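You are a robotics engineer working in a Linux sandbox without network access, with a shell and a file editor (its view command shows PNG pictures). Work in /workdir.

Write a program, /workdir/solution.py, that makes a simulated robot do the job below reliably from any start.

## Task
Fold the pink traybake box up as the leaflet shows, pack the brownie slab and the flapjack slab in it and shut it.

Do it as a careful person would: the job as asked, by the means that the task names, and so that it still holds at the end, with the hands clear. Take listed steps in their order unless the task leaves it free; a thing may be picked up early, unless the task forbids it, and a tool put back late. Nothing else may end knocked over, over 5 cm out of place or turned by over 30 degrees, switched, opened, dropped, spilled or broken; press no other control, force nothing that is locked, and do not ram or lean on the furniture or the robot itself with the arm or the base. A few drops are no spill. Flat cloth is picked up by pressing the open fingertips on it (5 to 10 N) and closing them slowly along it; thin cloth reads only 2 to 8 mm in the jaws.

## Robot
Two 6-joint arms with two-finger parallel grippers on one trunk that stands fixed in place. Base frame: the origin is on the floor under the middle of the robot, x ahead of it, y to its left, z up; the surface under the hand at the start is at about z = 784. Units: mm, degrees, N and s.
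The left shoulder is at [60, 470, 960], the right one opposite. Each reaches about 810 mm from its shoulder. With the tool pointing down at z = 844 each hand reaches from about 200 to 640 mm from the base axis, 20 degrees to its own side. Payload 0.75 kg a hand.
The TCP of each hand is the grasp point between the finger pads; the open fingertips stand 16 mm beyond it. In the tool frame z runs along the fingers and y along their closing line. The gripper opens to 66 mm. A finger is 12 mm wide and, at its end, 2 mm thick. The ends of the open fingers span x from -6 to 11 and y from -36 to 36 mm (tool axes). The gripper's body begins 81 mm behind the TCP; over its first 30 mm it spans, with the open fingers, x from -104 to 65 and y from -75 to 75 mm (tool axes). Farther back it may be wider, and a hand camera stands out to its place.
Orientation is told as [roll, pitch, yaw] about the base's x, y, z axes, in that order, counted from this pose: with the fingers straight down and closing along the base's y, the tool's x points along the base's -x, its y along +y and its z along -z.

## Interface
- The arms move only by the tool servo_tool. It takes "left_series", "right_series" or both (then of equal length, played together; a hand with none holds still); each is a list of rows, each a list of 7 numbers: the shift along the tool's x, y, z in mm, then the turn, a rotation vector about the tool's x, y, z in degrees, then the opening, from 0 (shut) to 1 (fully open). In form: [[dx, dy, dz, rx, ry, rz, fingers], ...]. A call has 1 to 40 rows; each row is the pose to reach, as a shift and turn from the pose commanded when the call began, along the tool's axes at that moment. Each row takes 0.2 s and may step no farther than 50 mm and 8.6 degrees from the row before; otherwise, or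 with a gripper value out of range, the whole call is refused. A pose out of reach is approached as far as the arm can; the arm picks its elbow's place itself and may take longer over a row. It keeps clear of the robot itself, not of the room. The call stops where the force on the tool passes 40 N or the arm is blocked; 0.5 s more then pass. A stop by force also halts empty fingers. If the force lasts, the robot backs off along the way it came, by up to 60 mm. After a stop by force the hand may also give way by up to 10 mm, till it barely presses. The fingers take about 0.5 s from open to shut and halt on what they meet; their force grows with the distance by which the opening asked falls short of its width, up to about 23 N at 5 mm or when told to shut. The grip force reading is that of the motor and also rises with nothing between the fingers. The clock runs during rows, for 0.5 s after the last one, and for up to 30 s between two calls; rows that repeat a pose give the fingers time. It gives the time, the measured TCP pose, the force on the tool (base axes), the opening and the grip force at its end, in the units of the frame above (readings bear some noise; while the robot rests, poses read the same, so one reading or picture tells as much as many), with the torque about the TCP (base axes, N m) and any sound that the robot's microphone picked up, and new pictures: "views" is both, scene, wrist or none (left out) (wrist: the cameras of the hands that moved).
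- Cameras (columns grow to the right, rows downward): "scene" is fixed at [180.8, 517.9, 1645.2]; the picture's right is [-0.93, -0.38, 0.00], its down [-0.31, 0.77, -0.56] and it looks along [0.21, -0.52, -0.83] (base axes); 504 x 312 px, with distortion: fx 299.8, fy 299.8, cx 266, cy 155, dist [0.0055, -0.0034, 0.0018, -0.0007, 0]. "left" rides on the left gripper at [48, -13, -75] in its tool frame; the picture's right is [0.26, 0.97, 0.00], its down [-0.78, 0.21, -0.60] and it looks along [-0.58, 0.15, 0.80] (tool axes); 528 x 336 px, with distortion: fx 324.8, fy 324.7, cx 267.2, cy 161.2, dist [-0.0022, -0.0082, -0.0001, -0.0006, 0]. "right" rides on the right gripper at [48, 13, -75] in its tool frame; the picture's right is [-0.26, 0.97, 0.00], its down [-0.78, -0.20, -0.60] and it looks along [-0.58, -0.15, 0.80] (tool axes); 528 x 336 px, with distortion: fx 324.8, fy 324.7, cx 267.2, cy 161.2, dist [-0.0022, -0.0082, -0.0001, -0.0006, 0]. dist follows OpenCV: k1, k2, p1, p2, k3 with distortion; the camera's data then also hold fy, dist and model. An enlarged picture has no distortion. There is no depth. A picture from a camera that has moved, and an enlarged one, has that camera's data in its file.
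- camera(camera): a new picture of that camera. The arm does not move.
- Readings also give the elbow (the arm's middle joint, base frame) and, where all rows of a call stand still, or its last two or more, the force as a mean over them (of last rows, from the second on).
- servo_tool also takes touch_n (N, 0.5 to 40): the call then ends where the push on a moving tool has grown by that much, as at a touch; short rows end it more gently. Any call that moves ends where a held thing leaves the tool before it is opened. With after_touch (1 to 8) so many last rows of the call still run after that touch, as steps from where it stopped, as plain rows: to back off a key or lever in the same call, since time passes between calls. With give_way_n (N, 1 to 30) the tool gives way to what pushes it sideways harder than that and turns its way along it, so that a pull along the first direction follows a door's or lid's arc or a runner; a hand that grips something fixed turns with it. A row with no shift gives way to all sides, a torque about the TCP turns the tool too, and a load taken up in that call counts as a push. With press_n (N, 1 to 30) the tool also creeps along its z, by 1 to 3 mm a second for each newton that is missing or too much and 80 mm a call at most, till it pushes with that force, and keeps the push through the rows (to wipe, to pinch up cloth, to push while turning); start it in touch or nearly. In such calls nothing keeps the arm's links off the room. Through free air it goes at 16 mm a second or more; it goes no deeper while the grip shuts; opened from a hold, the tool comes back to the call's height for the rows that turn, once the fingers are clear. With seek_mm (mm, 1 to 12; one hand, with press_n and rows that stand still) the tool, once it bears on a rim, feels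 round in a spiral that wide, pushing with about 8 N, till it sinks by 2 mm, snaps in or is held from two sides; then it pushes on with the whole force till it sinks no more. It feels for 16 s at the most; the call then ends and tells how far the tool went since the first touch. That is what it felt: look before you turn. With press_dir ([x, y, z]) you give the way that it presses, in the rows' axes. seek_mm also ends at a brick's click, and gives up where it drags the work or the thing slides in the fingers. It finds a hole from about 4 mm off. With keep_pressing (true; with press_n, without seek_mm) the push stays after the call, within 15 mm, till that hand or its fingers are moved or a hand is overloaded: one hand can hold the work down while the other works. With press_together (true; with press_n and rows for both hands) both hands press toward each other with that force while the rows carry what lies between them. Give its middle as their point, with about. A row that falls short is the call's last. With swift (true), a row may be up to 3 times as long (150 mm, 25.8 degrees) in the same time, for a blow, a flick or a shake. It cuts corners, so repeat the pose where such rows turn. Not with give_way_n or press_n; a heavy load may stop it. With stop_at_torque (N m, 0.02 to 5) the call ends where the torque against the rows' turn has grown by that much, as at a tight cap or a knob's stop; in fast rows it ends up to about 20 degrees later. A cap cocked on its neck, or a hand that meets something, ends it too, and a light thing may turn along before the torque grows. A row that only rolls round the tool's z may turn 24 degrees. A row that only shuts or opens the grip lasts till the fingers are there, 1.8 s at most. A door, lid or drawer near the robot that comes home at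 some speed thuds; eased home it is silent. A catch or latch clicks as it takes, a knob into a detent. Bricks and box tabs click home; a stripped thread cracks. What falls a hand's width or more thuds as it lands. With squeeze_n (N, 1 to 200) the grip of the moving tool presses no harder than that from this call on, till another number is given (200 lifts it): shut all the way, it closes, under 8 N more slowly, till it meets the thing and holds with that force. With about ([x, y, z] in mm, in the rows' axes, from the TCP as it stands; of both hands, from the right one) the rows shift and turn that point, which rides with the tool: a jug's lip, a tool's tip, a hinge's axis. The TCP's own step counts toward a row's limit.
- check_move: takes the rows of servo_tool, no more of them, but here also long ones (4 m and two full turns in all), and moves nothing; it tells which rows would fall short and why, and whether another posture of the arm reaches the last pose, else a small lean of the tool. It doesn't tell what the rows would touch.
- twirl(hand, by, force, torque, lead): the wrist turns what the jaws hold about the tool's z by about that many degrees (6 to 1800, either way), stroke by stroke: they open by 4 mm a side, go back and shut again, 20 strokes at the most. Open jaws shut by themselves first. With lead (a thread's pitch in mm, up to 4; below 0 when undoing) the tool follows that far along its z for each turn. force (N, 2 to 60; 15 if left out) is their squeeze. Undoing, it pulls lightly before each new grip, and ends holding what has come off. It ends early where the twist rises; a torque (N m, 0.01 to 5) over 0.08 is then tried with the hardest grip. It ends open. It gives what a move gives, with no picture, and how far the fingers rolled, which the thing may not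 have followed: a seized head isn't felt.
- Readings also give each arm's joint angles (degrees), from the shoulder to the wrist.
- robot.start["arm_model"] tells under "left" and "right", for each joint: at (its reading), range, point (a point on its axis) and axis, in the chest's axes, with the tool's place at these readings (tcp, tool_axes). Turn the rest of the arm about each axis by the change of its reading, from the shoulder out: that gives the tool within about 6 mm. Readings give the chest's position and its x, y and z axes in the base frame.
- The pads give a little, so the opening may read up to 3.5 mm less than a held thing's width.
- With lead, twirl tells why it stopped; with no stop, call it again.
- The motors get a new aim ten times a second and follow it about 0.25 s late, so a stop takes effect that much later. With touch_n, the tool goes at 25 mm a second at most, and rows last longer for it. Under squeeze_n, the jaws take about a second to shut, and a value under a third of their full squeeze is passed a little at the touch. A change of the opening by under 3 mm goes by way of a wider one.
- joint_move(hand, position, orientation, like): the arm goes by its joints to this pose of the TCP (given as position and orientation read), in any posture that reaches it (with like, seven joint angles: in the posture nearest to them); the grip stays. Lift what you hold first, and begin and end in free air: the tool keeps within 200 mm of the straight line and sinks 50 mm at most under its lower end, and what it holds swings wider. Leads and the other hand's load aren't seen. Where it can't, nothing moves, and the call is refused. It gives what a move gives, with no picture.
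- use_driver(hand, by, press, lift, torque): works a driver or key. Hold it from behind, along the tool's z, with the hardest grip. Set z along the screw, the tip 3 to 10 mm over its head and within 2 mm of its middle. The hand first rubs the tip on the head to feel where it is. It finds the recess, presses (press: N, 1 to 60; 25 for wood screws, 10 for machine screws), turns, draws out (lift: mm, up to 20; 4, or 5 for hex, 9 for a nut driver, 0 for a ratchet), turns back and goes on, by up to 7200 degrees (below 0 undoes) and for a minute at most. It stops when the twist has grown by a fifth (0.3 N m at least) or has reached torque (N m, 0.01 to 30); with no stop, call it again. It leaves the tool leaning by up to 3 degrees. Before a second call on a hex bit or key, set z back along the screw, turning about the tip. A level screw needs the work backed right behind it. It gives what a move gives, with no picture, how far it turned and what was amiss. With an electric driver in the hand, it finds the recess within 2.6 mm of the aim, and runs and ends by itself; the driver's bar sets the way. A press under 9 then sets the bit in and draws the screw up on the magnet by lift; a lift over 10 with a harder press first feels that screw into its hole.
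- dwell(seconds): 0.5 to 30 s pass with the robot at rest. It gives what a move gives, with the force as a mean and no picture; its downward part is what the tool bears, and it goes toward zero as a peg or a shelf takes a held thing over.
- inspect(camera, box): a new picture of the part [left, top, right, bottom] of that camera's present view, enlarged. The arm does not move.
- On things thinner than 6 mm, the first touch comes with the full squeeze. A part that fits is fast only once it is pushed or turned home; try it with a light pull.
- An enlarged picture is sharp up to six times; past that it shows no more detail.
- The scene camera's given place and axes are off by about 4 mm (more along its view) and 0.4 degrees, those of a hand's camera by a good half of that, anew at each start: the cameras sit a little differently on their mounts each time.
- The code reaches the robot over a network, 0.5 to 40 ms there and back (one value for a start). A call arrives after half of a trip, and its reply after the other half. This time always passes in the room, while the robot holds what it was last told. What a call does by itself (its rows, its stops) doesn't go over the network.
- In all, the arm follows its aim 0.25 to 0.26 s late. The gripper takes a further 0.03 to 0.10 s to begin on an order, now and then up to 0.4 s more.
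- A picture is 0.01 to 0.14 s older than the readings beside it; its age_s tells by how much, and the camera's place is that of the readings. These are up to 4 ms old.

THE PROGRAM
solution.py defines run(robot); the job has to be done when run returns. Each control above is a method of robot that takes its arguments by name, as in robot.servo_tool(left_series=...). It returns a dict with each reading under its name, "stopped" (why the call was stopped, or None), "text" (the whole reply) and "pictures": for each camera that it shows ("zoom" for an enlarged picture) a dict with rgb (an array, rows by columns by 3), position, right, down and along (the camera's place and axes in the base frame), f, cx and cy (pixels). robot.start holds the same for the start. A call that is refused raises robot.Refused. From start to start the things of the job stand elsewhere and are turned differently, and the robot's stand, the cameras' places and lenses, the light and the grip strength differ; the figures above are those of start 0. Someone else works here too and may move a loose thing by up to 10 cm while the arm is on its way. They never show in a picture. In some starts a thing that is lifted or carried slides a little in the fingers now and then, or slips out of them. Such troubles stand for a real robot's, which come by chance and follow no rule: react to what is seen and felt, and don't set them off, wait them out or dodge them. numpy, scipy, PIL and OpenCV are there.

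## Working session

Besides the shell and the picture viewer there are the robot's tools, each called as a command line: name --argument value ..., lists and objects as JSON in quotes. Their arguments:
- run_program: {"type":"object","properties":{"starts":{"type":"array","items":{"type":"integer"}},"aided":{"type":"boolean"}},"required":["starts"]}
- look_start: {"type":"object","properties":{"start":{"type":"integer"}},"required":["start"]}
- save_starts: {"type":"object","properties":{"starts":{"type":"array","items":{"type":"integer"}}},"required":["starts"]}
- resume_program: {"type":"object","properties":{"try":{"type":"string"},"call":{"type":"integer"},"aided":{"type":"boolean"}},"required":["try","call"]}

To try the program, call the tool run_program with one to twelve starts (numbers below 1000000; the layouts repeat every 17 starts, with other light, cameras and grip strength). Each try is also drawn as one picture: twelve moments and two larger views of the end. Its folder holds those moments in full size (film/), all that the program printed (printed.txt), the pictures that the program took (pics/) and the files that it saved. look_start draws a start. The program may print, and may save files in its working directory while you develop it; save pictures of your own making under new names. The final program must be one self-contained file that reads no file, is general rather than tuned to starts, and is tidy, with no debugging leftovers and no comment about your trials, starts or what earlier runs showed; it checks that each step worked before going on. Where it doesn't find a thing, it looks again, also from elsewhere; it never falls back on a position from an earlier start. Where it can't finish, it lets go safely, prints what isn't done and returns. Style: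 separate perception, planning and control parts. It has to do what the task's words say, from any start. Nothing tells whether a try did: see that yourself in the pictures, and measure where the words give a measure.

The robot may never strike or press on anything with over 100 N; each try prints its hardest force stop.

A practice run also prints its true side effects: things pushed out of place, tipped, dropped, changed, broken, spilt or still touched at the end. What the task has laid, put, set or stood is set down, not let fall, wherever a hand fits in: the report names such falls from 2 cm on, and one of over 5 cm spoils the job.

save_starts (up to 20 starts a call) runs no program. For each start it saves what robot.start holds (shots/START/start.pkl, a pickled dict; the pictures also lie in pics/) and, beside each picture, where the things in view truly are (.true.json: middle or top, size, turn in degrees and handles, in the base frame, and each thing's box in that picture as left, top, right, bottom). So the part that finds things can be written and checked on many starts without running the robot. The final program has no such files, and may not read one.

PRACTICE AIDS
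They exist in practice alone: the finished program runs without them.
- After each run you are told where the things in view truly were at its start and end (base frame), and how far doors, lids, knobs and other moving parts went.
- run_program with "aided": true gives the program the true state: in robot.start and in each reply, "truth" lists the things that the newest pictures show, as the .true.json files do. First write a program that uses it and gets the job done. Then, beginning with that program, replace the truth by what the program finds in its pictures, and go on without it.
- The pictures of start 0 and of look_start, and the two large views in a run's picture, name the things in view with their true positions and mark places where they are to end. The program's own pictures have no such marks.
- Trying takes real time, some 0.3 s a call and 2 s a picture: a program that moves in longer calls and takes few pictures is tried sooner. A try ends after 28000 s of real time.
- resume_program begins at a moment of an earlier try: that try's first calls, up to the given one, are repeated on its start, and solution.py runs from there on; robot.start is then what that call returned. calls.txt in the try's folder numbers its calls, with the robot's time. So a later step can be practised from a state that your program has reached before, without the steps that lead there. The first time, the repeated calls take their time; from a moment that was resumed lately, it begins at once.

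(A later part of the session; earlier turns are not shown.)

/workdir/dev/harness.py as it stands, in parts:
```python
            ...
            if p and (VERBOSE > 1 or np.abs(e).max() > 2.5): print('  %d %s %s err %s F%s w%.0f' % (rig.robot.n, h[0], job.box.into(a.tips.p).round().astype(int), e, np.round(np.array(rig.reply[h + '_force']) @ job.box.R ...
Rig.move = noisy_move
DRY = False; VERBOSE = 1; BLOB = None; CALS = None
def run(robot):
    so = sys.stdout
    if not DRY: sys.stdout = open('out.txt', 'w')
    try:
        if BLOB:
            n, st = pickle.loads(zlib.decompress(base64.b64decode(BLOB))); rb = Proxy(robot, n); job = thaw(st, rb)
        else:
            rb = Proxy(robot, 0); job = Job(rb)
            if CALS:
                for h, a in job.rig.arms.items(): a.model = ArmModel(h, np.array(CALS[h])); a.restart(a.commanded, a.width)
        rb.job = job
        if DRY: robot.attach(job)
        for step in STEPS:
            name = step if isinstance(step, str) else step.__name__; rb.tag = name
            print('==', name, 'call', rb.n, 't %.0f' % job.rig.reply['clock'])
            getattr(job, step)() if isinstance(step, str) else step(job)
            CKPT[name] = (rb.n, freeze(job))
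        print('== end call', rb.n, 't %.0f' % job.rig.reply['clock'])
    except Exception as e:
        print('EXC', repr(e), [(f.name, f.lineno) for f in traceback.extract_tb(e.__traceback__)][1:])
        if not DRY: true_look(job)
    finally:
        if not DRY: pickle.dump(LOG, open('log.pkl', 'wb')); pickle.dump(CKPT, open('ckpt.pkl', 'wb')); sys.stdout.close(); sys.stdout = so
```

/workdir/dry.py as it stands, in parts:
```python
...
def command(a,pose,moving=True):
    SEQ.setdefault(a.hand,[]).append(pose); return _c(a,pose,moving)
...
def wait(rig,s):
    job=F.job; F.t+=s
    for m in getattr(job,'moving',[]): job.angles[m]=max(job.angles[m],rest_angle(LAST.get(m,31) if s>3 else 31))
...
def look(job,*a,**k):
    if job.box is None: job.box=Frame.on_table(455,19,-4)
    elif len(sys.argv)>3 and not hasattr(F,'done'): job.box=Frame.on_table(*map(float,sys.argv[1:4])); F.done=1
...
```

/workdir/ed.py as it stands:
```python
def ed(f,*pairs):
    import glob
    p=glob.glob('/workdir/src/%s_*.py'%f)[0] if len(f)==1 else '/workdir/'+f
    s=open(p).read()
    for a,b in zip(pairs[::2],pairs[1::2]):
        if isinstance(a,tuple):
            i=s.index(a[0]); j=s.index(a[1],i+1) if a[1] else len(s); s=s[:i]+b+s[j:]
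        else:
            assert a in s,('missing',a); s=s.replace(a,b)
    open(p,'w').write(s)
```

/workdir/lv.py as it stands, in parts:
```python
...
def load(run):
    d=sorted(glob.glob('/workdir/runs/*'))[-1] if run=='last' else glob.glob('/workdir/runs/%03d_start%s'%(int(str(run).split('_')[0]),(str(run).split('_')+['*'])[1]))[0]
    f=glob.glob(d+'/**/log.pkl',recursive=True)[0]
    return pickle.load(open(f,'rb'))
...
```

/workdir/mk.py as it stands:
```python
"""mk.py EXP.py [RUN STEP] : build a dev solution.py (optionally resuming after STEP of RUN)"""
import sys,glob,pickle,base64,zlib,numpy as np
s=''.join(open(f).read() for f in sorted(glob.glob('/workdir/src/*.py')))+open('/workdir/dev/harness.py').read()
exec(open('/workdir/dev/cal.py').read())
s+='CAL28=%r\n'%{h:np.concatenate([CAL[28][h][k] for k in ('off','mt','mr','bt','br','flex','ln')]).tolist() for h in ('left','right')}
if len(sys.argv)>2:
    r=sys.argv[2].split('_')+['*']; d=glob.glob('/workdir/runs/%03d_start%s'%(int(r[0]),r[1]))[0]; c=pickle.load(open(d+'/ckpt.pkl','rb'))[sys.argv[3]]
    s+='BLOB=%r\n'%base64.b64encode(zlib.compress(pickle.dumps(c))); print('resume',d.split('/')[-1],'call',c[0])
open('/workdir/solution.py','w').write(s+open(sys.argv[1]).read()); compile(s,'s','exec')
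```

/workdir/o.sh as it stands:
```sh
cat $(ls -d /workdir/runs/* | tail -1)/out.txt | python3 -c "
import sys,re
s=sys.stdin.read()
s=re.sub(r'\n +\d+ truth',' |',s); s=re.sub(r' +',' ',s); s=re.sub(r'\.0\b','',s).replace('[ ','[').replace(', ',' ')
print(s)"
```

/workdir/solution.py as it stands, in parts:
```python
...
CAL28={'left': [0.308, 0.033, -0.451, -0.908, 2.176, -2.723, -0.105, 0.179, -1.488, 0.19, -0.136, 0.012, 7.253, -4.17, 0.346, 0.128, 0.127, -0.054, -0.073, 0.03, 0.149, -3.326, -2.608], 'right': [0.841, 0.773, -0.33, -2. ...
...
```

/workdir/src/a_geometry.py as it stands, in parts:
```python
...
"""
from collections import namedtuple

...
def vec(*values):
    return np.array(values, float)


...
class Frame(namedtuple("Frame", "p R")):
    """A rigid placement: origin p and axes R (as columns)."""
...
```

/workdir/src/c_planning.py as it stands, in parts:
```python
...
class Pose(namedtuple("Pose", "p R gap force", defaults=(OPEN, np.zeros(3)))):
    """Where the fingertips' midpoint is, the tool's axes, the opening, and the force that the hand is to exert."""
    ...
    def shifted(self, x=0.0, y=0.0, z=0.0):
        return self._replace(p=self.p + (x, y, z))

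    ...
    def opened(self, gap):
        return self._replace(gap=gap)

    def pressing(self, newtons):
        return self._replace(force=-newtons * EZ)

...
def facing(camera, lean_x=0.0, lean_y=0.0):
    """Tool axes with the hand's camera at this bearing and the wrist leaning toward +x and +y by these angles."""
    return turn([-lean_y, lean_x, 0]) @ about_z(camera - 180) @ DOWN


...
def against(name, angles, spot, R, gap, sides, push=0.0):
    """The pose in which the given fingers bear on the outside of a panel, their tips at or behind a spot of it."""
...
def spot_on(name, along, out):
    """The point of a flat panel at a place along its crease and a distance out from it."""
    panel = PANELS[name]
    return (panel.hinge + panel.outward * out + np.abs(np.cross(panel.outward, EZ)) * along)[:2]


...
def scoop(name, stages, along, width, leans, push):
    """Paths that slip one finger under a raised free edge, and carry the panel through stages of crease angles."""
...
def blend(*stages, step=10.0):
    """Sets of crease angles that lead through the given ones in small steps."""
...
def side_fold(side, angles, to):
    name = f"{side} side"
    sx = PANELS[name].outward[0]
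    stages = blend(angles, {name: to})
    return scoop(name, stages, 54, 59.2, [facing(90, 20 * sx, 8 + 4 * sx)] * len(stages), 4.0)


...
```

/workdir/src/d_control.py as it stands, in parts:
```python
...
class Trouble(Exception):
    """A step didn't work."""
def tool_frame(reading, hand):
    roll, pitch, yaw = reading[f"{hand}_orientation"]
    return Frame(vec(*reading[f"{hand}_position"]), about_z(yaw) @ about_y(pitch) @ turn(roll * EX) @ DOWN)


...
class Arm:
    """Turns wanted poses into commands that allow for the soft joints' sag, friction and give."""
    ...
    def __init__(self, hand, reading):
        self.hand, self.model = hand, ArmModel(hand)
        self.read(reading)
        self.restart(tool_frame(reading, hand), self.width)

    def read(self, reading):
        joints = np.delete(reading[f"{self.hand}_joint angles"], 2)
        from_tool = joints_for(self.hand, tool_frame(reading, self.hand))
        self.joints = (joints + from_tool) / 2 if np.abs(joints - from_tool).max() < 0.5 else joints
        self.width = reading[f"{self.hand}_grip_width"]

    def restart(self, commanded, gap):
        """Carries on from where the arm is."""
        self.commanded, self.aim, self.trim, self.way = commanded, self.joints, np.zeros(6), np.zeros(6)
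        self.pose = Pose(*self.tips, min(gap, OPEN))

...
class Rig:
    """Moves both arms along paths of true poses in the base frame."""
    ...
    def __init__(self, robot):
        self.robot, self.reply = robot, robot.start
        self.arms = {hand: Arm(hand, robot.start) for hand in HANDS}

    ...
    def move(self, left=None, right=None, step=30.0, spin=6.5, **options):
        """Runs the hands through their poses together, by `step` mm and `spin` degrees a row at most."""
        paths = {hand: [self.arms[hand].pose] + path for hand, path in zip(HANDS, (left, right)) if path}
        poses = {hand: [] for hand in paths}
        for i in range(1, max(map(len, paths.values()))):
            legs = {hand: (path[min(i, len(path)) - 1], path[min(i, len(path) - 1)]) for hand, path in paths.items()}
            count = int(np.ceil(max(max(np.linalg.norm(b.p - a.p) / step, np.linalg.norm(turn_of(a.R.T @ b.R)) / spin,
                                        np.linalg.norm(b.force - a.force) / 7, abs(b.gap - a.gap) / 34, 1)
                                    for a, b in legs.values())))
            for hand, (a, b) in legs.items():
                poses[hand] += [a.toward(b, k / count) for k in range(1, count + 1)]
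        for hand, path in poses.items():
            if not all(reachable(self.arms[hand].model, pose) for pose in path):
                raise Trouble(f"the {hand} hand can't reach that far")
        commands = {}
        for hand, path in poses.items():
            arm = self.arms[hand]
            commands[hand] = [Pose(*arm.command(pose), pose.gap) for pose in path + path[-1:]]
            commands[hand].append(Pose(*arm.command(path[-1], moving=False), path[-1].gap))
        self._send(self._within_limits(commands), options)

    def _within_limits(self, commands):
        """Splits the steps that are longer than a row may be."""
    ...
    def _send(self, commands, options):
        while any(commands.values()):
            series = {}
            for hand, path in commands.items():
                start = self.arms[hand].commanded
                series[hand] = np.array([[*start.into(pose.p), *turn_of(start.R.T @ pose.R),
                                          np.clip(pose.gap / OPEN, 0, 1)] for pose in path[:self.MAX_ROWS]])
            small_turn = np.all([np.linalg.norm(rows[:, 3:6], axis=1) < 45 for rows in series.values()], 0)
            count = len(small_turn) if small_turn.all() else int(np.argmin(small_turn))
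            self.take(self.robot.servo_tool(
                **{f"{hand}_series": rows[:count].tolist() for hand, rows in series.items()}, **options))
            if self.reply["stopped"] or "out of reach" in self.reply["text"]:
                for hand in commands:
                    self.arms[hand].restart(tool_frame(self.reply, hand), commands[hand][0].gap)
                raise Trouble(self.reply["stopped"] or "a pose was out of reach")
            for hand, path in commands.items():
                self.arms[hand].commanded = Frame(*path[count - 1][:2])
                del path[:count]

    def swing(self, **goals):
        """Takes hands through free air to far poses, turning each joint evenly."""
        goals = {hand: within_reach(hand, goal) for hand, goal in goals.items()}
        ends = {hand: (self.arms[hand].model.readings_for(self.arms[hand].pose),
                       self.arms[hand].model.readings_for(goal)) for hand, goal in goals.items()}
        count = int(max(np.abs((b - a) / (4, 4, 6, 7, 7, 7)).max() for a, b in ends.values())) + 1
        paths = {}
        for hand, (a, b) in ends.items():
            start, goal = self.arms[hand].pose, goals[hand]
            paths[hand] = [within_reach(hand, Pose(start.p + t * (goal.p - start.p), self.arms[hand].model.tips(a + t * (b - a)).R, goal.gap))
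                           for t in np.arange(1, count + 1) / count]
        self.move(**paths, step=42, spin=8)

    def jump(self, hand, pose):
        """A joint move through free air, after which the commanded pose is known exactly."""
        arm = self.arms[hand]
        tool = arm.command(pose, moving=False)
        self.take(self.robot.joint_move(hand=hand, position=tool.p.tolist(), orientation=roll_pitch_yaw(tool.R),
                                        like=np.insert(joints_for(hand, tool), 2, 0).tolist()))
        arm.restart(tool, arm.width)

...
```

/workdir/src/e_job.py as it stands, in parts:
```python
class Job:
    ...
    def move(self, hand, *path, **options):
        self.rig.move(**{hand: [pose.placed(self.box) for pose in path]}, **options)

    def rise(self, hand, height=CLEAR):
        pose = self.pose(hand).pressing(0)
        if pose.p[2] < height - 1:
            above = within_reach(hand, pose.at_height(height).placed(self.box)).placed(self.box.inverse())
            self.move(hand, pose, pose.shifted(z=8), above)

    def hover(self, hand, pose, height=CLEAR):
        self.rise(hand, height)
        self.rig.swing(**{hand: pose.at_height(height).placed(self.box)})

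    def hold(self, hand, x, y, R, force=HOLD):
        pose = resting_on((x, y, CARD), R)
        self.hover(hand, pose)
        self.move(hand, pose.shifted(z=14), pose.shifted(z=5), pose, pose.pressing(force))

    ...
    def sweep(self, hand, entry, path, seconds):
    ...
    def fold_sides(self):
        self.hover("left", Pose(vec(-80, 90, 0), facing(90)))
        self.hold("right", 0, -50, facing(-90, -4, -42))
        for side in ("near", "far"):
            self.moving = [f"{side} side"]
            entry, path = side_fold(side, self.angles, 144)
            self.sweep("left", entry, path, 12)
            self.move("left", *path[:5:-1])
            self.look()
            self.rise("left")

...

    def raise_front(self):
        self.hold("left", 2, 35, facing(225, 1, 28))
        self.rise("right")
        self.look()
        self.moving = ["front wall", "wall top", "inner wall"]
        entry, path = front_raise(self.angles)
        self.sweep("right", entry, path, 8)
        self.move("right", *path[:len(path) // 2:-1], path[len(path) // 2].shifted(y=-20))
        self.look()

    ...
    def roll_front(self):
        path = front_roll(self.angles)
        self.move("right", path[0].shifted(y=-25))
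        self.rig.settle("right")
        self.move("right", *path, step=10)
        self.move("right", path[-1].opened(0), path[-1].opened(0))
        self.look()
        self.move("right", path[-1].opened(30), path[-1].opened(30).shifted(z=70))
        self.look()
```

```bash
cd /workdir && ./o.sh | cut -c1-130; python3 lv.py last -c4 -s0.7 -troll
```

```text
== raise_front call 232 t 370
 237 look (411.3 177.1 2) 
 243 look (411.3 177.2 1.9) FR=91 WT=9 IW=21 NS=80 NFE=93 FFE=92
 246 look (411.4 177.6 2) FR=51 WT=1 IW=12 NFE=79 FFE=79
== bring_over call 246 t 405
 251 look (398.5 78.1 0.1) FR=46 NFE=78
== roll_front call 251 t 413
 r[-9 -167 69] e[-2 -1 -1] 255 look (398.6 78 0.1) FR=48
 r[-9 -143 84] e[-2 -1 0] 257 look (398.6 78 0.1) FR=61 NS=78 NFE=82 FFE=81
 r[-8 -118 91] e[-1 -3 0] 259 look (398.6 78 0.1) FR=75 NFE=86 FFE=85
 r[-7 -91 91] e[1 -3 0] 261 look (398.5 77.9 0.1) FR=88 WT=3 IW=14 NFE=89 FFE=89
 r[-6 -73 84] e[1 -6 -2] 263 look (398.4 77.9 0.1) FR=91 WT=10 IW=22 NFE=93 FFE=93
 r[-6 -65 73] e[1 -2 1] 265 look (398.4 77.9 0.1) FR=92 WT=19 IW=30 NFE=101 FFE=100
 r[-6 -61 62] e[1 -1 5] 267 look (398.5 77.9 0.1) WT=28 IW=44 NFE=98
 r[-6 -59 56] e[2 -1 13] 269 look (398.6 78 0.1) WT=18 IW=67 NFE=102
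 r[-5 -56 58] e[2 3 27] 271 look (398.8 78.3 0.1) WT=20 IW=70
 r[-6 -55 59] e[2 7 36] 273 look (399 78.6 0.1) WT=13 IW=80 NFE=100 FFE=100
 r[-5 -56 59] e[2 11 39] 275 look (399.1 78.8 0.1) WT=7 IW=90 NFE=98 FFE=98
 r[-5 -57 60] e[3 15 41] 277 look (399.2 78.7 0.1) IW=94
 r[-4 -66 58] e[4 6 40] 279 look (399.6 78.9 0.2) WT=4 IW=113 NS=83 NFE=92 FS=82 FFE=91
 r[-4 -67 58] e[4 6 39] 281 look (399.7 79.2 0.3) WT=7 IW=116
 282 look (399.7 79.2 0.3) 
 r[-10 -63 37] e[-2 10 19] 284 look (399.7 79.1 0.3) FR=89 WT=25 IW=113 NS=84 NFE=90 FS=84 FFE=90
 STOP 285 ['stopped in row 3 (right hand): the held thing left the tool; the commanded pose is now the measured one']
EXC Trouble('stopped in row 3 (right hand): the held thing left the tool; the commanded pose is now the measured one') [('roll_fro
 286 look (399.7 78.9 0.2) FR=85 WT=19 IW=85

17
```

View /workdir/pics/m.png

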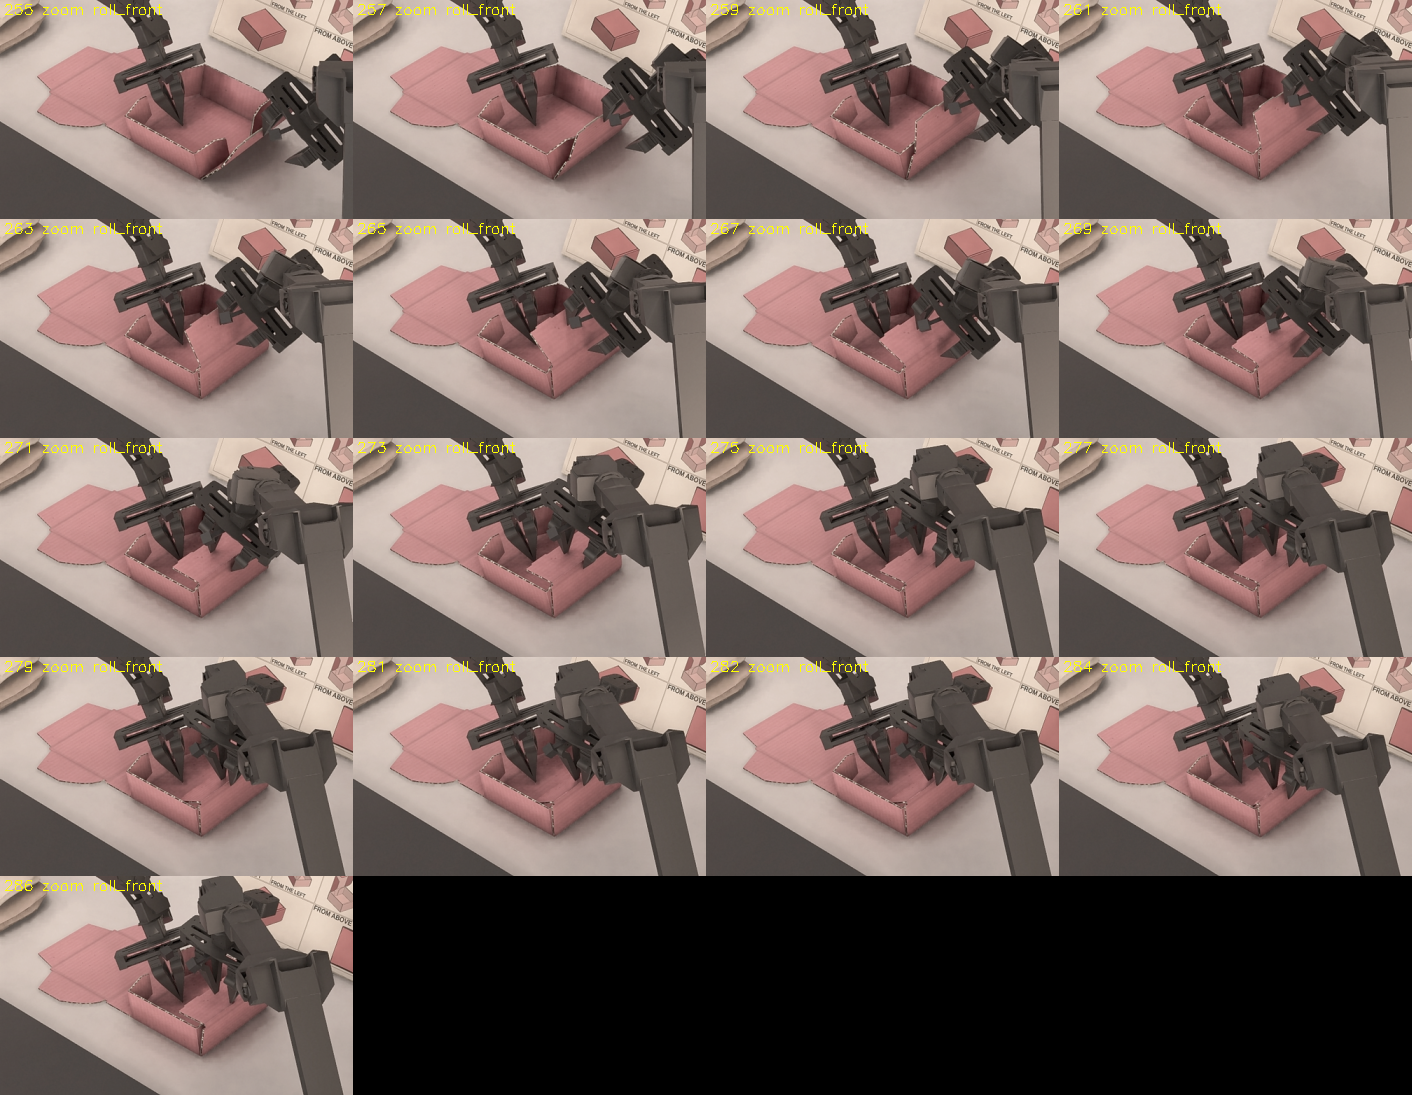

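```bash
cd /workdir && python3 -c "
import lv
for e in lv.load('last'):
    if e['call']=='servo_tool' and e['n']>258: r=e['r']; print(e['n'],r['right_force'],r['right_grip_width'],r['right_finger_force'],r['left_force'])
"
```

```text
260 [-0.6, -2.2, -0.4] 49.4 0.1 [-2.2, 3.8, 19.4]
262 [-2.3, -3.5, 1.1] 37.4 0.0 [-3.4, 4.6, 20.9]
264 [0.4, -1.2, 5.0] 48.3 1.4 [-3.4, 3.9, 19.5]
266 [-0.4, -2.7, 4.8] 53.8 1.6 [-3.6, 3.8, 18.3]
268 [-6.6, -11.0, 13.8] 51.4 0.1 [-3.0, 3.9, 20.4]
270 [-11.1, -17.3, 22.0] 42.9 0.0 [-3.3, 5.3, 19.3]
272 [-11.8, -18.0, 24.6] 38.1 19.7 [-2.2, 4.3, 20.1]
274 [-6.0, -7.7, 28.1] 35.8 28.3 [-1.7, 4.7, 18.7]
276 [-5.0, -6.5, 23.2] 34.6 24.3 [-2.2, 4.9, 19.6]
278 [-10.5, -13.3, 31.4] 17.8 28.8 [-2.2, 5.0, 19.6]
280 [-9.1, -14.0, 29.0] 16.0 29.0 [-2.7, 5.4, 20.4]
283 [0.9, 4.8, 12.3] 30.7 4.9 [-2.5, 4.9, 20.0]
285 [2.1, 2.8, 15.6] 29.9 0.0 [-1.5, 1.1, 2.7]
```

```bash
cd /workdir && cat > /tmp/e.py <<'EOF'
exec(open('/workdir/ed.py').read())
ed('c','''    stages = blend(angles, {name: to})
    return scoop(name, stages, 54, 59.2, [facing(90, 20 * sx, 8 + 4 * sx)] * len(stages), 4.0)
''','''    stages = blend(angles, {name: 132}, {name: to})
    entry, path = scoop(name, stages, 54, 59.2, [facing(90, 20 * sx, 10 + 4 * sx)] * len(stages), 4.0)
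    return entry, [pose._replace(force=pose.force * np.interp(stage[name], (132, 145), (1, 3.5)))
                   for pose, stage in zip(path, stages[1:])]
''')
EOF
python3 /tmp/e.py; cat > dev/x1.py <<'EOF'
Job.look=true_look; CALS=CAL28; VERBOSE=1
def t(self):
        self.hover("left", Pose(vec(-80, 90, 0), facing(90)))
        self.hold("right", 0, -55, facing(-90, -4, -42))
        for side,to in (("near",160), ("far",153)):
            self.moving = [f"{side} side"]
            entry, path = side_fold(side, self.angles,to)
            self.sweep("left", entry, path, 12)
            self.look()
            self.move("left", *path[:3:-1])
            self.look()
            self.rise("left")
            self.rig.wait(15); self.look()
STEPS=[t,'fold_back_ears']
EOF
python3 mk.py dev/x1.py 22 start_creases && python3 dry.py
```

```text
resume 022_start28 call 46
== t call 46 t 122
   hover:642/rise:639 l.elbow=27
   t:880/sweep:708 l.q4=19 l.platform=17
   t:880/sweep:709 hands=8
   t:882 hands=8 l:NBE=-2
   t:880/sweep:706 l.leaflet=-15
   sweep:707/settle:612 l.leaflet=-15
   t:880/sweep:708 l.leaflet=-18 l:FBE=4
   t:882 l:FBE=0
== fold_back_ears call 46 t 87
   fold_back_ears:737/fold_ear:728 l:NS=2
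   fold_back_ears:737/fold_ear:731 l:NS=2
== end call 46 t 144
```

resume_program --try "022_start28" --call 46 --aided true

```text
start 28: the program ran to its end; ended at 282 s after 56 calls; force stops 0; side effects: bake box is still touched; picture: runs/028_start28/film.png
truly, at the start (base frame, mm): pink traybake box middle [455.0, 19.0, 785.0], turned -4.0 degrees; brownie slab middle [311.0, -239.0, 793.0], turned 87.0 degrees; pink traybake box inside top [455.0, 21.0, 787.0], turned -4.0 degrees; flapjack slab middle [487.0, -265.0, 793.0], turned -16.0 degrees; pink traybake box left side middle [344.0, 28.0, 785.0], turned to -0.0 degrees (shut 90.0, open 0.0); pink traybake box left back ear middle [352.0, 130.0, 785.0], turned to 0.0 degrees (shut 90.0, open 0.0); pink traybake box left front ear middle [336.0, -75.0, 785.0], turned to -0.0 degrees (shut 90.0, open 0.0); pink traybake box back wall middle [463.0, 125.0, 785.0], turned to -0.0 degrees (shut 90.0, open 0.0); pink traybake box front wall middle [447.0, -87.0, 785.0], turned to -0.0 degrees (shut 90.0, open 0.0); pink traybake box left lid wing middle [372.0, 237.0, 785.0], turned to 0.0 degrees (shut 90.0, open 0.0); pink traybake box wall top middle [444.0, -120.0, 785.0], turned to -0.0 degrees (shut 90.0, open 0.0); pink traybake box lid middle [471.0, 226.0, 785.0], turned to 0.0 degrees (shut 90.0, open 0.0); pink traybake box right side middle [566.0, 10.0, 785.0], turned to -0.0 degrees (shut 90.0, open 0.0); pink traybake box inner wall middle [442.0, -152.0, 785.0], turned to 0.0 degrees (shut 90.0, open 0.0); pink traybake box right back ear middle [574.0, 113.0, 785.0], turned to 0.0 degrees (shut 90.0, open 0.0); pink traybake box right front ear middle [558.0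, -92.0, 785.0], turned to -0.0 degrees (shut 90.0, open 0.0)
truly, at the end (base frame, mm): pink traybake box middle [410.0, 178.0, 785.0], turned 3.0 degrees; brownie slab middle [311.0, -239.0, 793.0], turned 87.0 degrees; pink traybake box inside top [410.0, 179.0, 787.0], turned 3.0 degrees; flapjack slab middle [487.0, -265.0, 793.0], turned -16.0 degrees; pink traybake box front wall middle [415.0, 71.0, 785.0], turned to 0.1 degrees (shut 90.0, open 0.0); pink traybake box left back ear middle [353.0, 253.0, 816.0], turned to 80.8 degrees (shut 90.0, open 0.0); pink traybake box wall top middle [417.0, 39.0, 785.0], turned to -0.7 degrees (shut 90.0, open 0.0); pink traybake box left front ear middle [315.0, 76.0, 814.0], turned to -35.3 degrees (shut 90.0, open 0.0); pink traybake box left side middle [327.0, 174.0, 815.0], turned to 87.3 degrees (shut 90.0, open 0.0); pink traybake box inner wall middle [418.0, 6.0, 789.0], turned to 8.2 degrees (shut 90.0, open 0.0); pink traybake box back wall middle [405.0, 284.0, 785.0], turned to 0.0 degrees (shut 90.0, open 0.0); pink traybake box right side middle [494.0, 182.0, 815.0], turned to 84.2 degrees (shut 90.0, open 0.0); pink traybake box right front ear middle [517.0, 86.0, 813.0], turned to -39.2 degrees (shut 90.0, open 0.0); pink traybake box right back ear middle [462.0, 259.0, 817.0], turned to 78.0 degrees (shut 90.0, open 0.0); pink traybake box lid middle [400.0, 385.0, 785.0], turned to -0.0 degrees (shut 90.0, open 0.0); pink traybake box left lid wing middle [301.0, 384.0, 785.0], turned to 0.6 degrees (shut 90.0, open 0.0)
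truly, parts that move: pink traybake box left side turns from 90 (shut) to 0 (open) degrees: -0 at the start, -0 to 156.3 on the way, 87.3 at the end; pink traybake box left back ear turns from 90 (shut) to 0 (open) degrees: 0 at the start, -63.1 to 136.6 on the way, 80.8 at the end; pink traybake box left front ear turns from 90 (shut) to 0 (open) degrees: -0 at the start, -63.2 to 0.1 on the way, -35.3 at the end; pink traybake box back wall turns from 90 (shut) to 0 (open) degrees: -0 at the start, -0.1 to 0.2 on the way, 0 at the end; pink traybake box front wall turns from 90 (shut) to 0 (open) degrees: -0 at the start, -0.2 to 0.2 on the way, 0.1 at the end; pink traybake box left lid wing turns from 90 (shut) to 0 (open) degrees: 0 at the start, 0 to 0.7 on the way, 0.6 at the end; pink traybake box wall top turns from 90 (shut) to 0 (open) degrees: -0 at the start, -0.8 to -0 on the way, -0.7 at the end; pink traybake box lid turns from 90 (shut) to 0 (open) degrees: 0 at the start, -0.2 to 0 on the way, -0 at the end
```

```bash
cd /workdir && ./o.sh | cut -c1-130; python3 lv.py last -c4 -s0.7
```

```text
== t call 46 t 122
 49 l [-79 90 107] err [0.9 -0.3 -2.6] F[2 -2 -2] w66
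 54 l [-120 55 107] err [0.4 0.9 -2.5] F[0 -2 0] w66
 57 l [-97 55 32] err [-3.6 0.5 -1.8] F[-5 2 0] w66
 58 l [-8 54 37] err [-2. -0.9 5.6] F[-7 1 22] w65
 59 look (414.9 176.4 0.1) NS=150 NFE=-36 NBE=-36
 61 look (415 176.6 0) NS=156 NFE=-63 NBE=-63
 62 l [-75 54 54] err [5. -0.5 3.5] F[0 0 0] w66
 63 look (414.9 176.6 -0) NS=93 NFE=-35 NBE=-35
 64 l [-82 55 106] err [-2.3 0.8 -3.8] F[0 1 -2] w66
 66 look (414.9 176.4 0) 
 69 l [119 55 20] err [-0.2 0.1 -3.4] F[-2 0 -2] w66
 72 look (413 176.7 1) FS=147 FFE=-28 FBE=-28
 74 look (412.1 177 1.5) FS=159 FFE=-70 FBE=-70
 75 l [64 51 52] err [-10.5 -4.3 -2.7] F[2 -1 -1] w66
 76 look (409.9 177.5 2.7) FS=94 FFE=-39 FBE=-39
 77 l [76 53 106] err [-2.3 0.1 -4.1] F[-2 1 -2] w66
 79 look (409.9 177.6 2.7) 
== fold_back_ears call 79 t 231
 80 l [93 92 86] err [-1.7 -0.8 -3.5] F[2 0 -1] w56
 83 l [50 19 21] err [1.1 4.5 -2.2] F[2 1 0] w56
 84 look (410 177.6 2.6) FS=85 FBE=132
 87 l [26 88 25] err [-5.8 -1.6 -1.1] F[2 -1 0] w56
 88 look (409.9 177.6 2.6) FBE=78
 89 l [30 91 86] err [-1.5 1.9 -4.1] F[1 0 -2] w56
 93 l [-97 99 86] err [-3.1 3. -4.4] F[2 0 -1] w56
 96 l [-51 17 22] err [-3. 1.6 -1.7] F[3 -1 0] w56
 97 look (409.8 177.7 2.6) NS=90 NBE=136
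 101 look (409.9 177.7 2.6) NS=87 NBE=81
 102 l [-30 82 87] err [-2. 1.6 -2.8] F[1 -1 -1] w56
== end call 102 t 282

12
```

```bash
cd /workdir && cat > /tmp/e.py <<'EOF'
exec(open('/workdir/ed.py').read())
ed('e','132, 8)','152, 8)','''    def raise_front(self):
''','''    def right_sides(self):
        for side, sx in (("far", 1), ("near", -1)):
            name = f"{side} side"
            self.moving = [name]
            R = facing(90, 0, 10)
            path = [against(name, {name: a}, spot_on(name, 0, 46), R, 50.0, [sx], push) for a, push in ((70, 0), (84, 1), (94, 2))]
            self.hover("left", path[0], 85)
            self.move("left", *path)
            self.look()
            self.move("left", path[0])
            self.look()
            self.rise("left", 85)

    def raise_front(self):
''','''        self.move("right", path[-1].opened(0), path[-1].opened(0))
        self.look()
        self.move("right", path[-1].opened(30), path[-1].opened(30).shifted(z=70))
        self.look()
''','''        self.move("right", path[-1].opened(0), path[-1].opened(0))
        self.look()
''')
EOF
python3 /tmp/e.py; cat > dev/x1.py <<'EOF'
Job.look=true_look; CALS=CAL28; VERBOSE=0
TRACE=['roll_front']
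STEPS=['fold_front_ears','right_sides','raise_front','bring_over','roll_front']
EOF
python3 mk.py dev/x1.py 28 fold_back_ears && python3 dry.py
```

```text
resume 028_start28 call 102
== fold_front_ears call 102 t 282
   fold_front_ears:742/hold:648 r.palmz=21 r:IW=5
   fold_front_ears:743/fold_ear:728 hands=11 l:NS=2
   fold_front_ears:743/fold_ear:731 l:NS=2 hands=11
   fold_ear:733/rise:639 hands=12
   hover:642/rise:639 r.palmz=21 r:IW=5
   fold_front_ears:742/hold:648 r.palmz=21 r:IW=5
== right_sides call 102 t 76
== raise_front call 102 t 93
   raise_front:760/rise:639 r.palmz=21 r:IW=5
== bring_over call 102 t 130
   bring_over:772/slide:679 l:NBE=-5 l:NS=3 l:FBE=-0 l:NFE=-1
== roll_front call 102 t 138
   roll_front:780 r:NFE=5
   roll_front:781 r:NFE=0
== end call 102 t 148
```

resume_program --try "028_start28" --call 102 --aided true

```text
start 28: the program ran to its end; ended at 453 s after 95 calls; force stops 0; side effects: bake box is still touched; bake box front is still touched; bake box inner is still touched; picture: runs/029_start28/film.png
truly, at the start (base frame, mm): pink traybake box middle [455.0, 19.0, 785.0], turned -4.0 degrees; brownie slab middle [311.0, -239.0, 793.0], turned 87.0 degrees; pink traybake box inside top [455.0, 21.0, 787.0], turned -4.0 degrees; flapjack slab middle [487.0, -265.0, 793.0], turned -16.0 degrees; pink traybake box left side middle [344.0, 28.0, 785.0], turned to -0.0 degrees (shut 90.0, open 0.0); pink traybake box left back ear middle [352.0, 130.0, 785.0], turned to 0.0 degrees (shut 90.0, open 0.0); pink traybake box left front ear middle [336.0, -75.0, 785.0], turned to -0.0 degrees (shut 90.0, open 0.0); pink traybake box back wall middle [463.0, 125.0, 785.0], turned to -0.0 degrees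 (shut 90.0, open 0.0); pink traybake box front wall middle [447.0, -87.0, 785.0], turned to -0.0 degrees (shut 90.0, open 0.0); pink traybake box left lid wing middle [372.0, 237.0, 785.0], turned to 0.0 degrees (shut 90.0, open 0.0); pink traybake box wall top middle [444.0, -120.0, 785.0], turned to -0.0 degrees (shut 90.0, open 0.0); pink traybake box lid middle [471.0, 226.0, 785.0], turned to 0.0 degrees (shut 90.0, open 0.0); pink traybake box right side middle [566.0, 10.0, 785.0], turned to -0.0 degrees (shut 90.0, open 0.0); pink traybake box inner wall middle [442.0, -152.0, 785.0], turned to 0.0 degrees (shut 90.0, open 0.0); pink traybake box right back ear middle [574.0, 113.0, 785.0], turned to 0.0 degrees (shut 90.0, open 0.0); pink traybake box right front ear middle [558.0, -92.0, 785.0], turned to -0.0 degrees (shut 90.0, open 0.0)
truly, at the end (base frame, mm): pink traybake box middle [403.0, 78.0, 785.0], turned 2.0 degrees; brownie slab middle [311.0, -239.0, 793.0], turned 87.0 degrees; pink traybake box inside top [403.0, 80.0, 787.0], turned 2.0 degrees; flapjack slab middle [487.0, -265.0, 793.0], turned -16.0 degrees; pink traybake box front wall middle [405.0, 1.0, 815.0], turned to 89.3 degrees (shut 90.0, open 0.0); pink traybake box inner wall middle [404.0, 26.0, 821.0], turned to 45.3 degrees (shut 90.0, open 0.0); pink traybake box wall top middle [405.0, 4.0, 844.0], turned to 96.6 degrees (shut 90.0, open 0.0); pink traybake box right front ear middle [457.0, 7.0, 814.0], turned to 89.6 degrees (shut 90.0, open 0.0); pink traybake box back wall middle [399.0, 184.0, 785.0], turned to 0.1 degrees (shut 90.0, open 0.0); pink traybake box left back ear middle [347.0, 154.0, 815.0], turned to 80.1 degrees (shut 90.0, open 0.0); pink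 traybake box right back ear middle [452.0, 160.0, 814.0], turned to 77.3 degrees (shut 90.0, open 0.0); pink traybake box right side middle [483.0, 81.0, 815.0], turned to 91.3 degrees (shut 90.0, open 0.0); pink traybake box left side middle [321.0, 75.0, 815.0], turned to 90.0 degrees (shut 90.0, open 0.0); pink traybake box lid middle [395.0, 285.0, 785.0], turned to -0.1 degrees (shut 90.0, open 0.0); pink traybake box left lid wing middle [296.0, 285.0, 785.0], turned to 0.5 degrees (shut 90.0, open 0.0); pink traybake box right lid wing middle [495.0, 292.0, 785.0], turned to 0.1 degrees (shut 90.0, open 0.0)
truly, parts that move: pink traybake box left side turns from 90 (shut) to 0 (open) degrees: -0 at the start, -0 to 156.3 on the way, 90 at the end; pink traybake box left back ear turns from 90 (shut) to 0 (open) degrees: 0 at the start, -63.1 to 136.6 on the way, 80.1 at the end; pink traybake box left front ear turns from 90 (shut) to 0 (open) degrees: -0 at the start, -63.2 to 147.5 on the way, 89.6 at the end; pink traybake box back wall turns from 90 (shut) to 0 (open) degrees: -0 at the start, -1 to 0.2 on the way, 0.1 at the end; pink traybake box front wall turns from 90 (shut) to 0 (open) degrees: -0 at the start, -0.2 to 90.4 on the way, 89.3 at the end; pink traybake box left lid wing turns from 90 (shut) to 0 (open) degrees: 0 at the start, 0 to 0.7 on the way, 0.5 at the end; pink traybake box wall top turns from 90 (shut) to 0 (open) degrees: -0 at the start, -0.8 to 96.6 on the way, 96.6 at the end; pink traybake box lid turns from 90 (shut) to 0 (open) degrees: 0 at the start, -0.2 to 0.1 on the way, -0.1 at the end
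```

```bash
cd /workdir && ./o.sh | cut -c1-130; python3 lv.py last -c4 -s0.7 -troll
```

```text
== fold_front_ears call 102 t 282
 116 look (410.2 178 2.7) WT=1 NS=82 NFE=148
 120 look (410.4 178 2.7) NS=80 NFE=86
 133 look (409.9 179.7 3.3) FS=86 FFE=149
 137 look (409.9 179.5 3.3) FS=80 FFE=89
== right_sides call 138 t 369
 144 look (407.6 180.3 4.2) FS=92 tilt 1
 146 look (407.6 180.3 4.2) 
 150 look (407.8 180 4.1) NS=92
 152 look (407.8 180 4.1) 
== raise_front call 153 t 388
 161 look (407.8 180 4.1) 
 167 look (407.8 180 4.1) FR=90 WT=8 IW=20 NS=90 NFE=90 FFE=90
 170 look (407.9 180 4.1) FR=50 WT=1 IW=12 NFE=87 FFE=89
== bring_over call 170 t 428
 175 look (402.6 78.3 2) FR=46
== roll_front call 175 t 436
 r[-8 -167 69] e[-1 -2 -1] 179 look (402.6 78.2 2) FR=48
 r[-8 -143 82] e[-1 -2 -2] 181 look (402.7 78.1 2) FR=61
 r[-7 -117 89] e[0 -2 -2] 183 look (402.7 78.2 2) FR=75
 r[-7 -88 89] e[1 -1 -1] 185 look (402.6 78.2 2) FR=90 WT=3 IW=13
 r[-6 -73 83] e[1 -5 -3] 187 look (402.6 78.2 2) WT=11 IW=23
 r[-6 -65 73] e[2 -2 1] 189 look (402.6 78.2 2) WT=24 IW=30
 r[-7 -62 59] e[0 -2 1] 191 look (402.6 78.1 2) WT=45 IW=33
 r[-7 -61 42] e[0 -3 -1] 193 look (402.5 78.2 2) WT=75
 r[-8 -60 30] e[-1 -1 -1] 195 look (402.5 78 2) WT=96 IW=31
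 STOP 196 ['stopped in row 3 (right hand): the held thing left the tool; the commanded pose is now the measured one']
EXC Trouble('stopped in row 3 (right hand): the held thing left the tool; the commanded pose is now the measured one') [('roll_fro
 197 look (402.5 78 2) IW=45

10
```

```bash
cd /workdir && python3 -c "
import lv
L=lv.load('last')
print(L[-2]['r']['text']); print(L[-2]['kw']); print(L[-4]['r']['right_position'],L[-1]['r'].keys())
"; ls -la --time-style=full-iso runs/006*/ | grep -E "film.png|solution|:$"
```

```text
clock: 453.2
left_position: [403.2, 127.5, 802.6]
left_orientation: [-19.8, 20.0, 46.5]
left_force: [-2.6, 2.0, 2.1]
left_wrist_torque: [0.0, -0.15, 0.04]
left_grip_width: 0.0
left_finger_force: 22.5
left_joint angles: [36.4, 30.7, 0.0, 103.3, 40.0, 34.2, 55.1]
left_elbow: [223.8, 349.0, 1188.0]
right_position: [398.8, 10.5, 830.2]
right_orientation: [18.4, -3.1, -1.7]
right_force: [3.1, 6.2, 2.2]
right_wrist_torque: [-0.08, 0.02, 0.05]
right_grip_width: 34.2
right_finger_force: 1.0
right_joint angles: [52.0, 44.4, 0.0, 67.8, 10.8, 51.6, 47.6]
right_elbow: [216.1, -271.0, 1132.8]
right joints allow a turn about the tool's z of: [120.0, -220.0]
chest position: [-0.3, -0.0, 959.9]
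chest axes: [[1.0, 0.0, 0.0001], [0.0, 1.0, 0.0], [-0.0001, 0.0, 1.0]]
stopped in row 3 (right hand): the held thing left the tool; the commanded pose is now the measured one
{'right_series': [[1.3039723587745948, -2.479284812017692, 6.685612212194708, 4.2413885982746775, 0.1366301772612615, -0.1846774142560684, 0.5668108129618943], [1.8242767852025414, -4.001423876847877, 9.577344347140585, 8.111456281242074, 0.07520562348791685, -0.43056265565970303, 0.4708142690113233], [1.8242767852025414, -4.001423876847877, 9.577344347140585, 8.111456281242074, 0.07520562348791685, -0.43056265565970303, 0.4708142690113233], [0.7498101482439264, -1.8236152392482223, 4.2711967852310995, 7.575579095965356, -0.16230890516144084, -0.5107470294739772, 0.4708142690113233]]}
[399.4, 10.5, 834.6] dict_keys(['stopped', 'text', '3.55 times; it has an f, cx and cy of its own', 'truth', 'pictures'])
runs/006_start10/:
-rw-r--r--  1 agent agent  1275057 1970-01-01 00:00:00.000000000 +0000 film.png
-rw-r--r--  1 agent agent     8182 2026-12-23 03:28:19.295097749 +0000 solution.py
runs/006_start15/:
-rw-r--r--  1 agent agent  1376730 1970-01-01 00:00:00.000000000 +0000 film.png
-rw-r--r--  1 agent agent     8182 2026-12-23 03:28:21.322094290 +0000 solution.py
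runs/006_start28/:
-rw-r--r--  1 agent agent  1288541 1970-01-01 00:00:00.000000000 +0000 film.png
-rw-r--r--  1 agent agent     8182 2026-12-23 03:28:21.265346540 +0000 solution.py
```

```bash
cd /workdir
cat > /tmp/e.py <<'EOF'
exec(open('/workdir/ed.py').read())
ed('a','from collections','import re\nfrom collections')
ed('d','self._send(self._within_limits(commands), options)','self._send(commands, options)',
'''            series = {}
''','''            commands, series = self._within_limits(commands), {}
''',
('''            if self.reply["stopped"] or "out of''','    def swing'),'''            stop = self.reply["stopped"] or ("a pose was out of reach" if "out of reach" in self.reply["text"] else "")
            if "left the tool" in stop and not self.carrying:
                commands = self._after_stop(commands, int(re.search(r"\\d+", stop).group()))
            elif stop:
                for hand, arm in self.arms.items():
                    arm.restart(tool_frame(self.reply, hand), arm.width, exact=False)
                raise Trouble(stop)
            else:
                for hand, path in commands.items():
                    self.arms[hand].commanded = Frame(*path[count - 1][:2])
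                    del path[:count]

    def _after_stop(self, commands, row):
        """What both hands still have to do when a panel, leaving a finger, has stopped a call and slackened them."""
        rest = {hand: path[row:] or path[-1:] for hand, path in commands.items()}
        count = max(map(len, rest.values()))
        for hand, arm in self.arms.items():
            rest.setdefault(hand, [Pose(*arm.commanded, arm.pose.gap)] * count)
            arm.commanded, arm.exact = tool_frame(self.reply, hand), False
        return rest

''','self.robot, self.reply = robot, robot.start','self.robot, self.reply, self.carrying = robot, robot.start, False',
'''    def restart(self, commanded, gap):
        """Carries on from where the arm is."""
''','''    def restart(self, commanded, gap, exact):
        """Carries on from where the arm is; `exact` tells whether the commanded frame is known or only guessed."""
        self.exact = exact
''','self.restart(tool_frame(reading, hand), self.width)','self.restart(tool_frame(reading, hand), self.width, exact=False)',
'arm.restart(tool, arm.width)','arm.restart(tool, arm.pose.gap, exact=True)',
'''        tool = arm.command(pose, moving=False)
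''','''        tool = arm.command(pose.opened(arm.pose.gap), moving=False)
''',
'''        goals = {hand: within_reach''','''        for hand in goals:
            if not self.arms[hand].exact:
                self.jump(hand, self.arms[hand].pose)
        goals = {hand: within_reach''')
ed('dev/harness.py','a.restart(a.commanded, a.width)','a.restart(a.commanded, a.width, False)','Rig.move = noisy_move','Rig.move = noisy_move; Rig.carrying = False; Arm.exact = True')
ed('e','self.angles, 144','self.angles, 151')
ed('c','(1, 3.5)','(1, 3)')
EOF
python3 /tmp/e.py; cat > dev/x1.py <<'EOF'
Job.look=true_look; CALS=CAL28; VERBOSE=1
def t(job):
    p=job.pose('right').pressing(0)
    job.move('right',p.opened(30),p.opened(30)); job.look()
    job.rise('right',90); job.look()
STEPS=['roll_front',t]
EOF
python3 mk.py dev/x1.py 29 bring_over && python3 dry.py
```

```text
resume 029_start28 call 175
== roll_front call 175 t 436
   roll_front:798 r:NFE=2 hands=10
   roll_front:799 hands=10 r:NFE=-3
== t call 175 t 10
   t:905 hands=10
   t:906/rise:657 hands=10
== end call 175 t 13
```

resume_program --try "029_start28" --call 175 --aided true

```text
start 28: the program ran to its end; ended at 450 s after 9 calls; force stops 0; side effects: bake box is still touched; picture: runs/030_start28/film.png
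truly, at the start (base frame, mm): pink traybake box middle [455.0, 19.0, 785.0], turned -4.0 degrees; brownie slab middle [311.0, -239.0, 793.0], turned 87.0 degrees; pink traybake box inside top [455.0, 21.0, 787.0], turned -4.0 degrees; flapjack slab middle [487.0, -265.0, 793.0], turned -16.0 degrees; pink traybake box left side middle [344.0, 28.0, 785.0], turned to -0.0 degrees (shut 90.0, open 0.0); pink traybake box left back ear middle [352.0, 130.0, 785.0], turned to 0.0 degrees (shut 90.0, open 0.0); pink traybake box left front ear middle [336.0, -75.0, 785.0], turned to -0.0 degrees (shut 90.0, open 0.0); pink traybake box back wall middle [463.0, 125.0, 785.0], turned to -0.0 degrees (shut 90.0, open 0.0); pink traybake box front wall middle [447.0, -87.0, 785.0], turned to -0.0 degrees (shut 90.0, open 0.0); pink traybake box left lid wing middle [372.0, 237.0, 785.0], turned to 0.0 degrees (shut 90.0, open 0.0); pink traybake box wall top middle [444.0, -120.0, 785.0], turned to -0.0 degrees (shut 90.0, open 0.0); pink traybake box lid middle [471.0, 226.0, 785.0], turned to 0.0 degrees (shut 90.0, open 0.0); pink traybake box right side middle [566.0, 10.0, 785.0], turned to -0.0 degrees (shut 90.0, open 0.0); pink traybake box inner wall middle [442.0, -152.0, 785.0], turned to 0.0 degrees (shut 90.0, open 0.0); pink traybake box right back ear middle [574.0, 113.0, 785.0], turned to 0.0 degrees (shut 90.0, open 0.0); pink traybake box right front ear middle [558.0, -92.0, 785.0], turned to -0.0 degrees (shut 90.0, open 0.0)
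truly, at the end (base frame, mm): pink traybake box middle [402.0, 78.0, 785.0], turned 2.0 degrees; brownie slab middle [311.0, -239.0, 793.0], turned 87.0 degrees; pink traybake box inside top [402.0, 79.0, 787.0], turned 2.0 degrees; flapjack slab middle [487.0, -265.0, 793.0], turned -16.0 degrees; pink traybake box inner wall middle [405.0, -11.0, 857.0], turned to 33.5 degrees (shut 90.0, open 0.0); pink traybake box back wall middle [399.0, 184.0, 785.0], turned to 0.2 degrees (shut 90.0, open 0.0); pink traybake box left back ear middle [347.0, 154.0, 815.0], turned to 80.1 degrees (shut 90.0, open 0.0); pink traybake box right back ear middle [452.0, 159.0, 814.0], turned to 77.3 degrees (shut 90.0, open 0.0); pink traybake box wall top middle [406.0, -34.0, 835.0], turned to 54.7 degrees (shut 90.0, open 0.0); pink traybake box front wall middle [405.0, -17.0, 808.0], turned to 51.6 degrees (shut 90.0, open 0.0); pink traybake box left front ear middle [353.0, 1.0, 815.0], turned to 87.3 degrees (shut 90.0, open 0.0); pink traybake box right side middle [483.0, 80.0, 815.0], turned to 91.2 degrees (shut 90.0, open 0.0); pink traybake box left side middle [321.0, 75.0, 815.0], turned to 90.0 degrees (shut 90.0, open 0.0); pink traybake box right front ear middle [456.0, 5.0, 814.0], turned to 88.7 degrees (shut 90.0, open 0.0); pink traybake box lid middle [396.0, 285.0, 785.0], turned to -0.3 degrees (shut 90.0, open 0.0); pink traybake box left lid wing middle [296.0, 285.0, 785.0], turned to 0.5 degrees (shut 90.0, open 0.0)
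truly, parts that move: pink traybake box left side turns from 90 (shut) to 0 (open) degrees: -0 at the start, -0 to 92 on the way, 90 at the end; pink traybake box left back ear turns from 90 (shut) to 0 (open) degrees: 0 at the start, 0 to 80.8 on the way, 80.1 at the end; pink traybake box left front ear turns from 90 (shut) to 0 (open) degrees: -0 at the start, -35.3 to 147.5 on the way, 87.3 at the end; pink traybake box back wall turns from 90 (shut) to 0 (open) degrees: -0 at the start, -1 to 0.2 on the way, 0.2 at the end; pink traybake box front wall turns from 90 (shut) to 0 (open) degrees: -0 at the start, -0.1 to 90.4 on the way, 51.6 at the end; pink traybake box left lid wing turns from 90 (shut) to 0 (open) degrees: 0 at the start, 0 to 0.6 on the way, 0.5 at the end; pink traybake box wall top turns from 90 (shut) to 0 (open) degrees: -0 at the start, -0.7 to 96.8 on the way, 54.7 at the end; pink traybake box lid turns from 90 (shut) to 0 (open) degrees: 0 at the start, -0.3 to 0.1 on the way, -0.3 at the end
```

```bash
cd /workdir && ./o.sh | cut -c1-130; python3 lv.py last -c3
```

```text
== roll_front call 175 t 436
 176 r [-5 -189 71] err [2.6 1.7 1.4] F[0 1 0] w50
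 178 r [-7 -68 26] err [0.9 4.3 7.6] F[-3 -2 -2] w20
 179 r [-7 -68 26] err [0.5 3.8 7.6] F[-2 -3 -1] w20
 180 look (402.3 77.8 1.8) FR=89 WT=96 IW=65 NFE=90 FFE=90
== t call 180 t 446
 181 r [-8 -68 23] err [-0.9 3.9 4.9] F[4 7 2] w30
 182 look (402.3 77.8 1.9) IW=60
 183 r [-9 -69 93] err [-1.1 3.1 2.8] F[-3 -4 -1] w30
 184 look (402.3 77.7 1.8) FR=52 WT=55 IW=34 NFE=87
== end call 184 t 450

3
```

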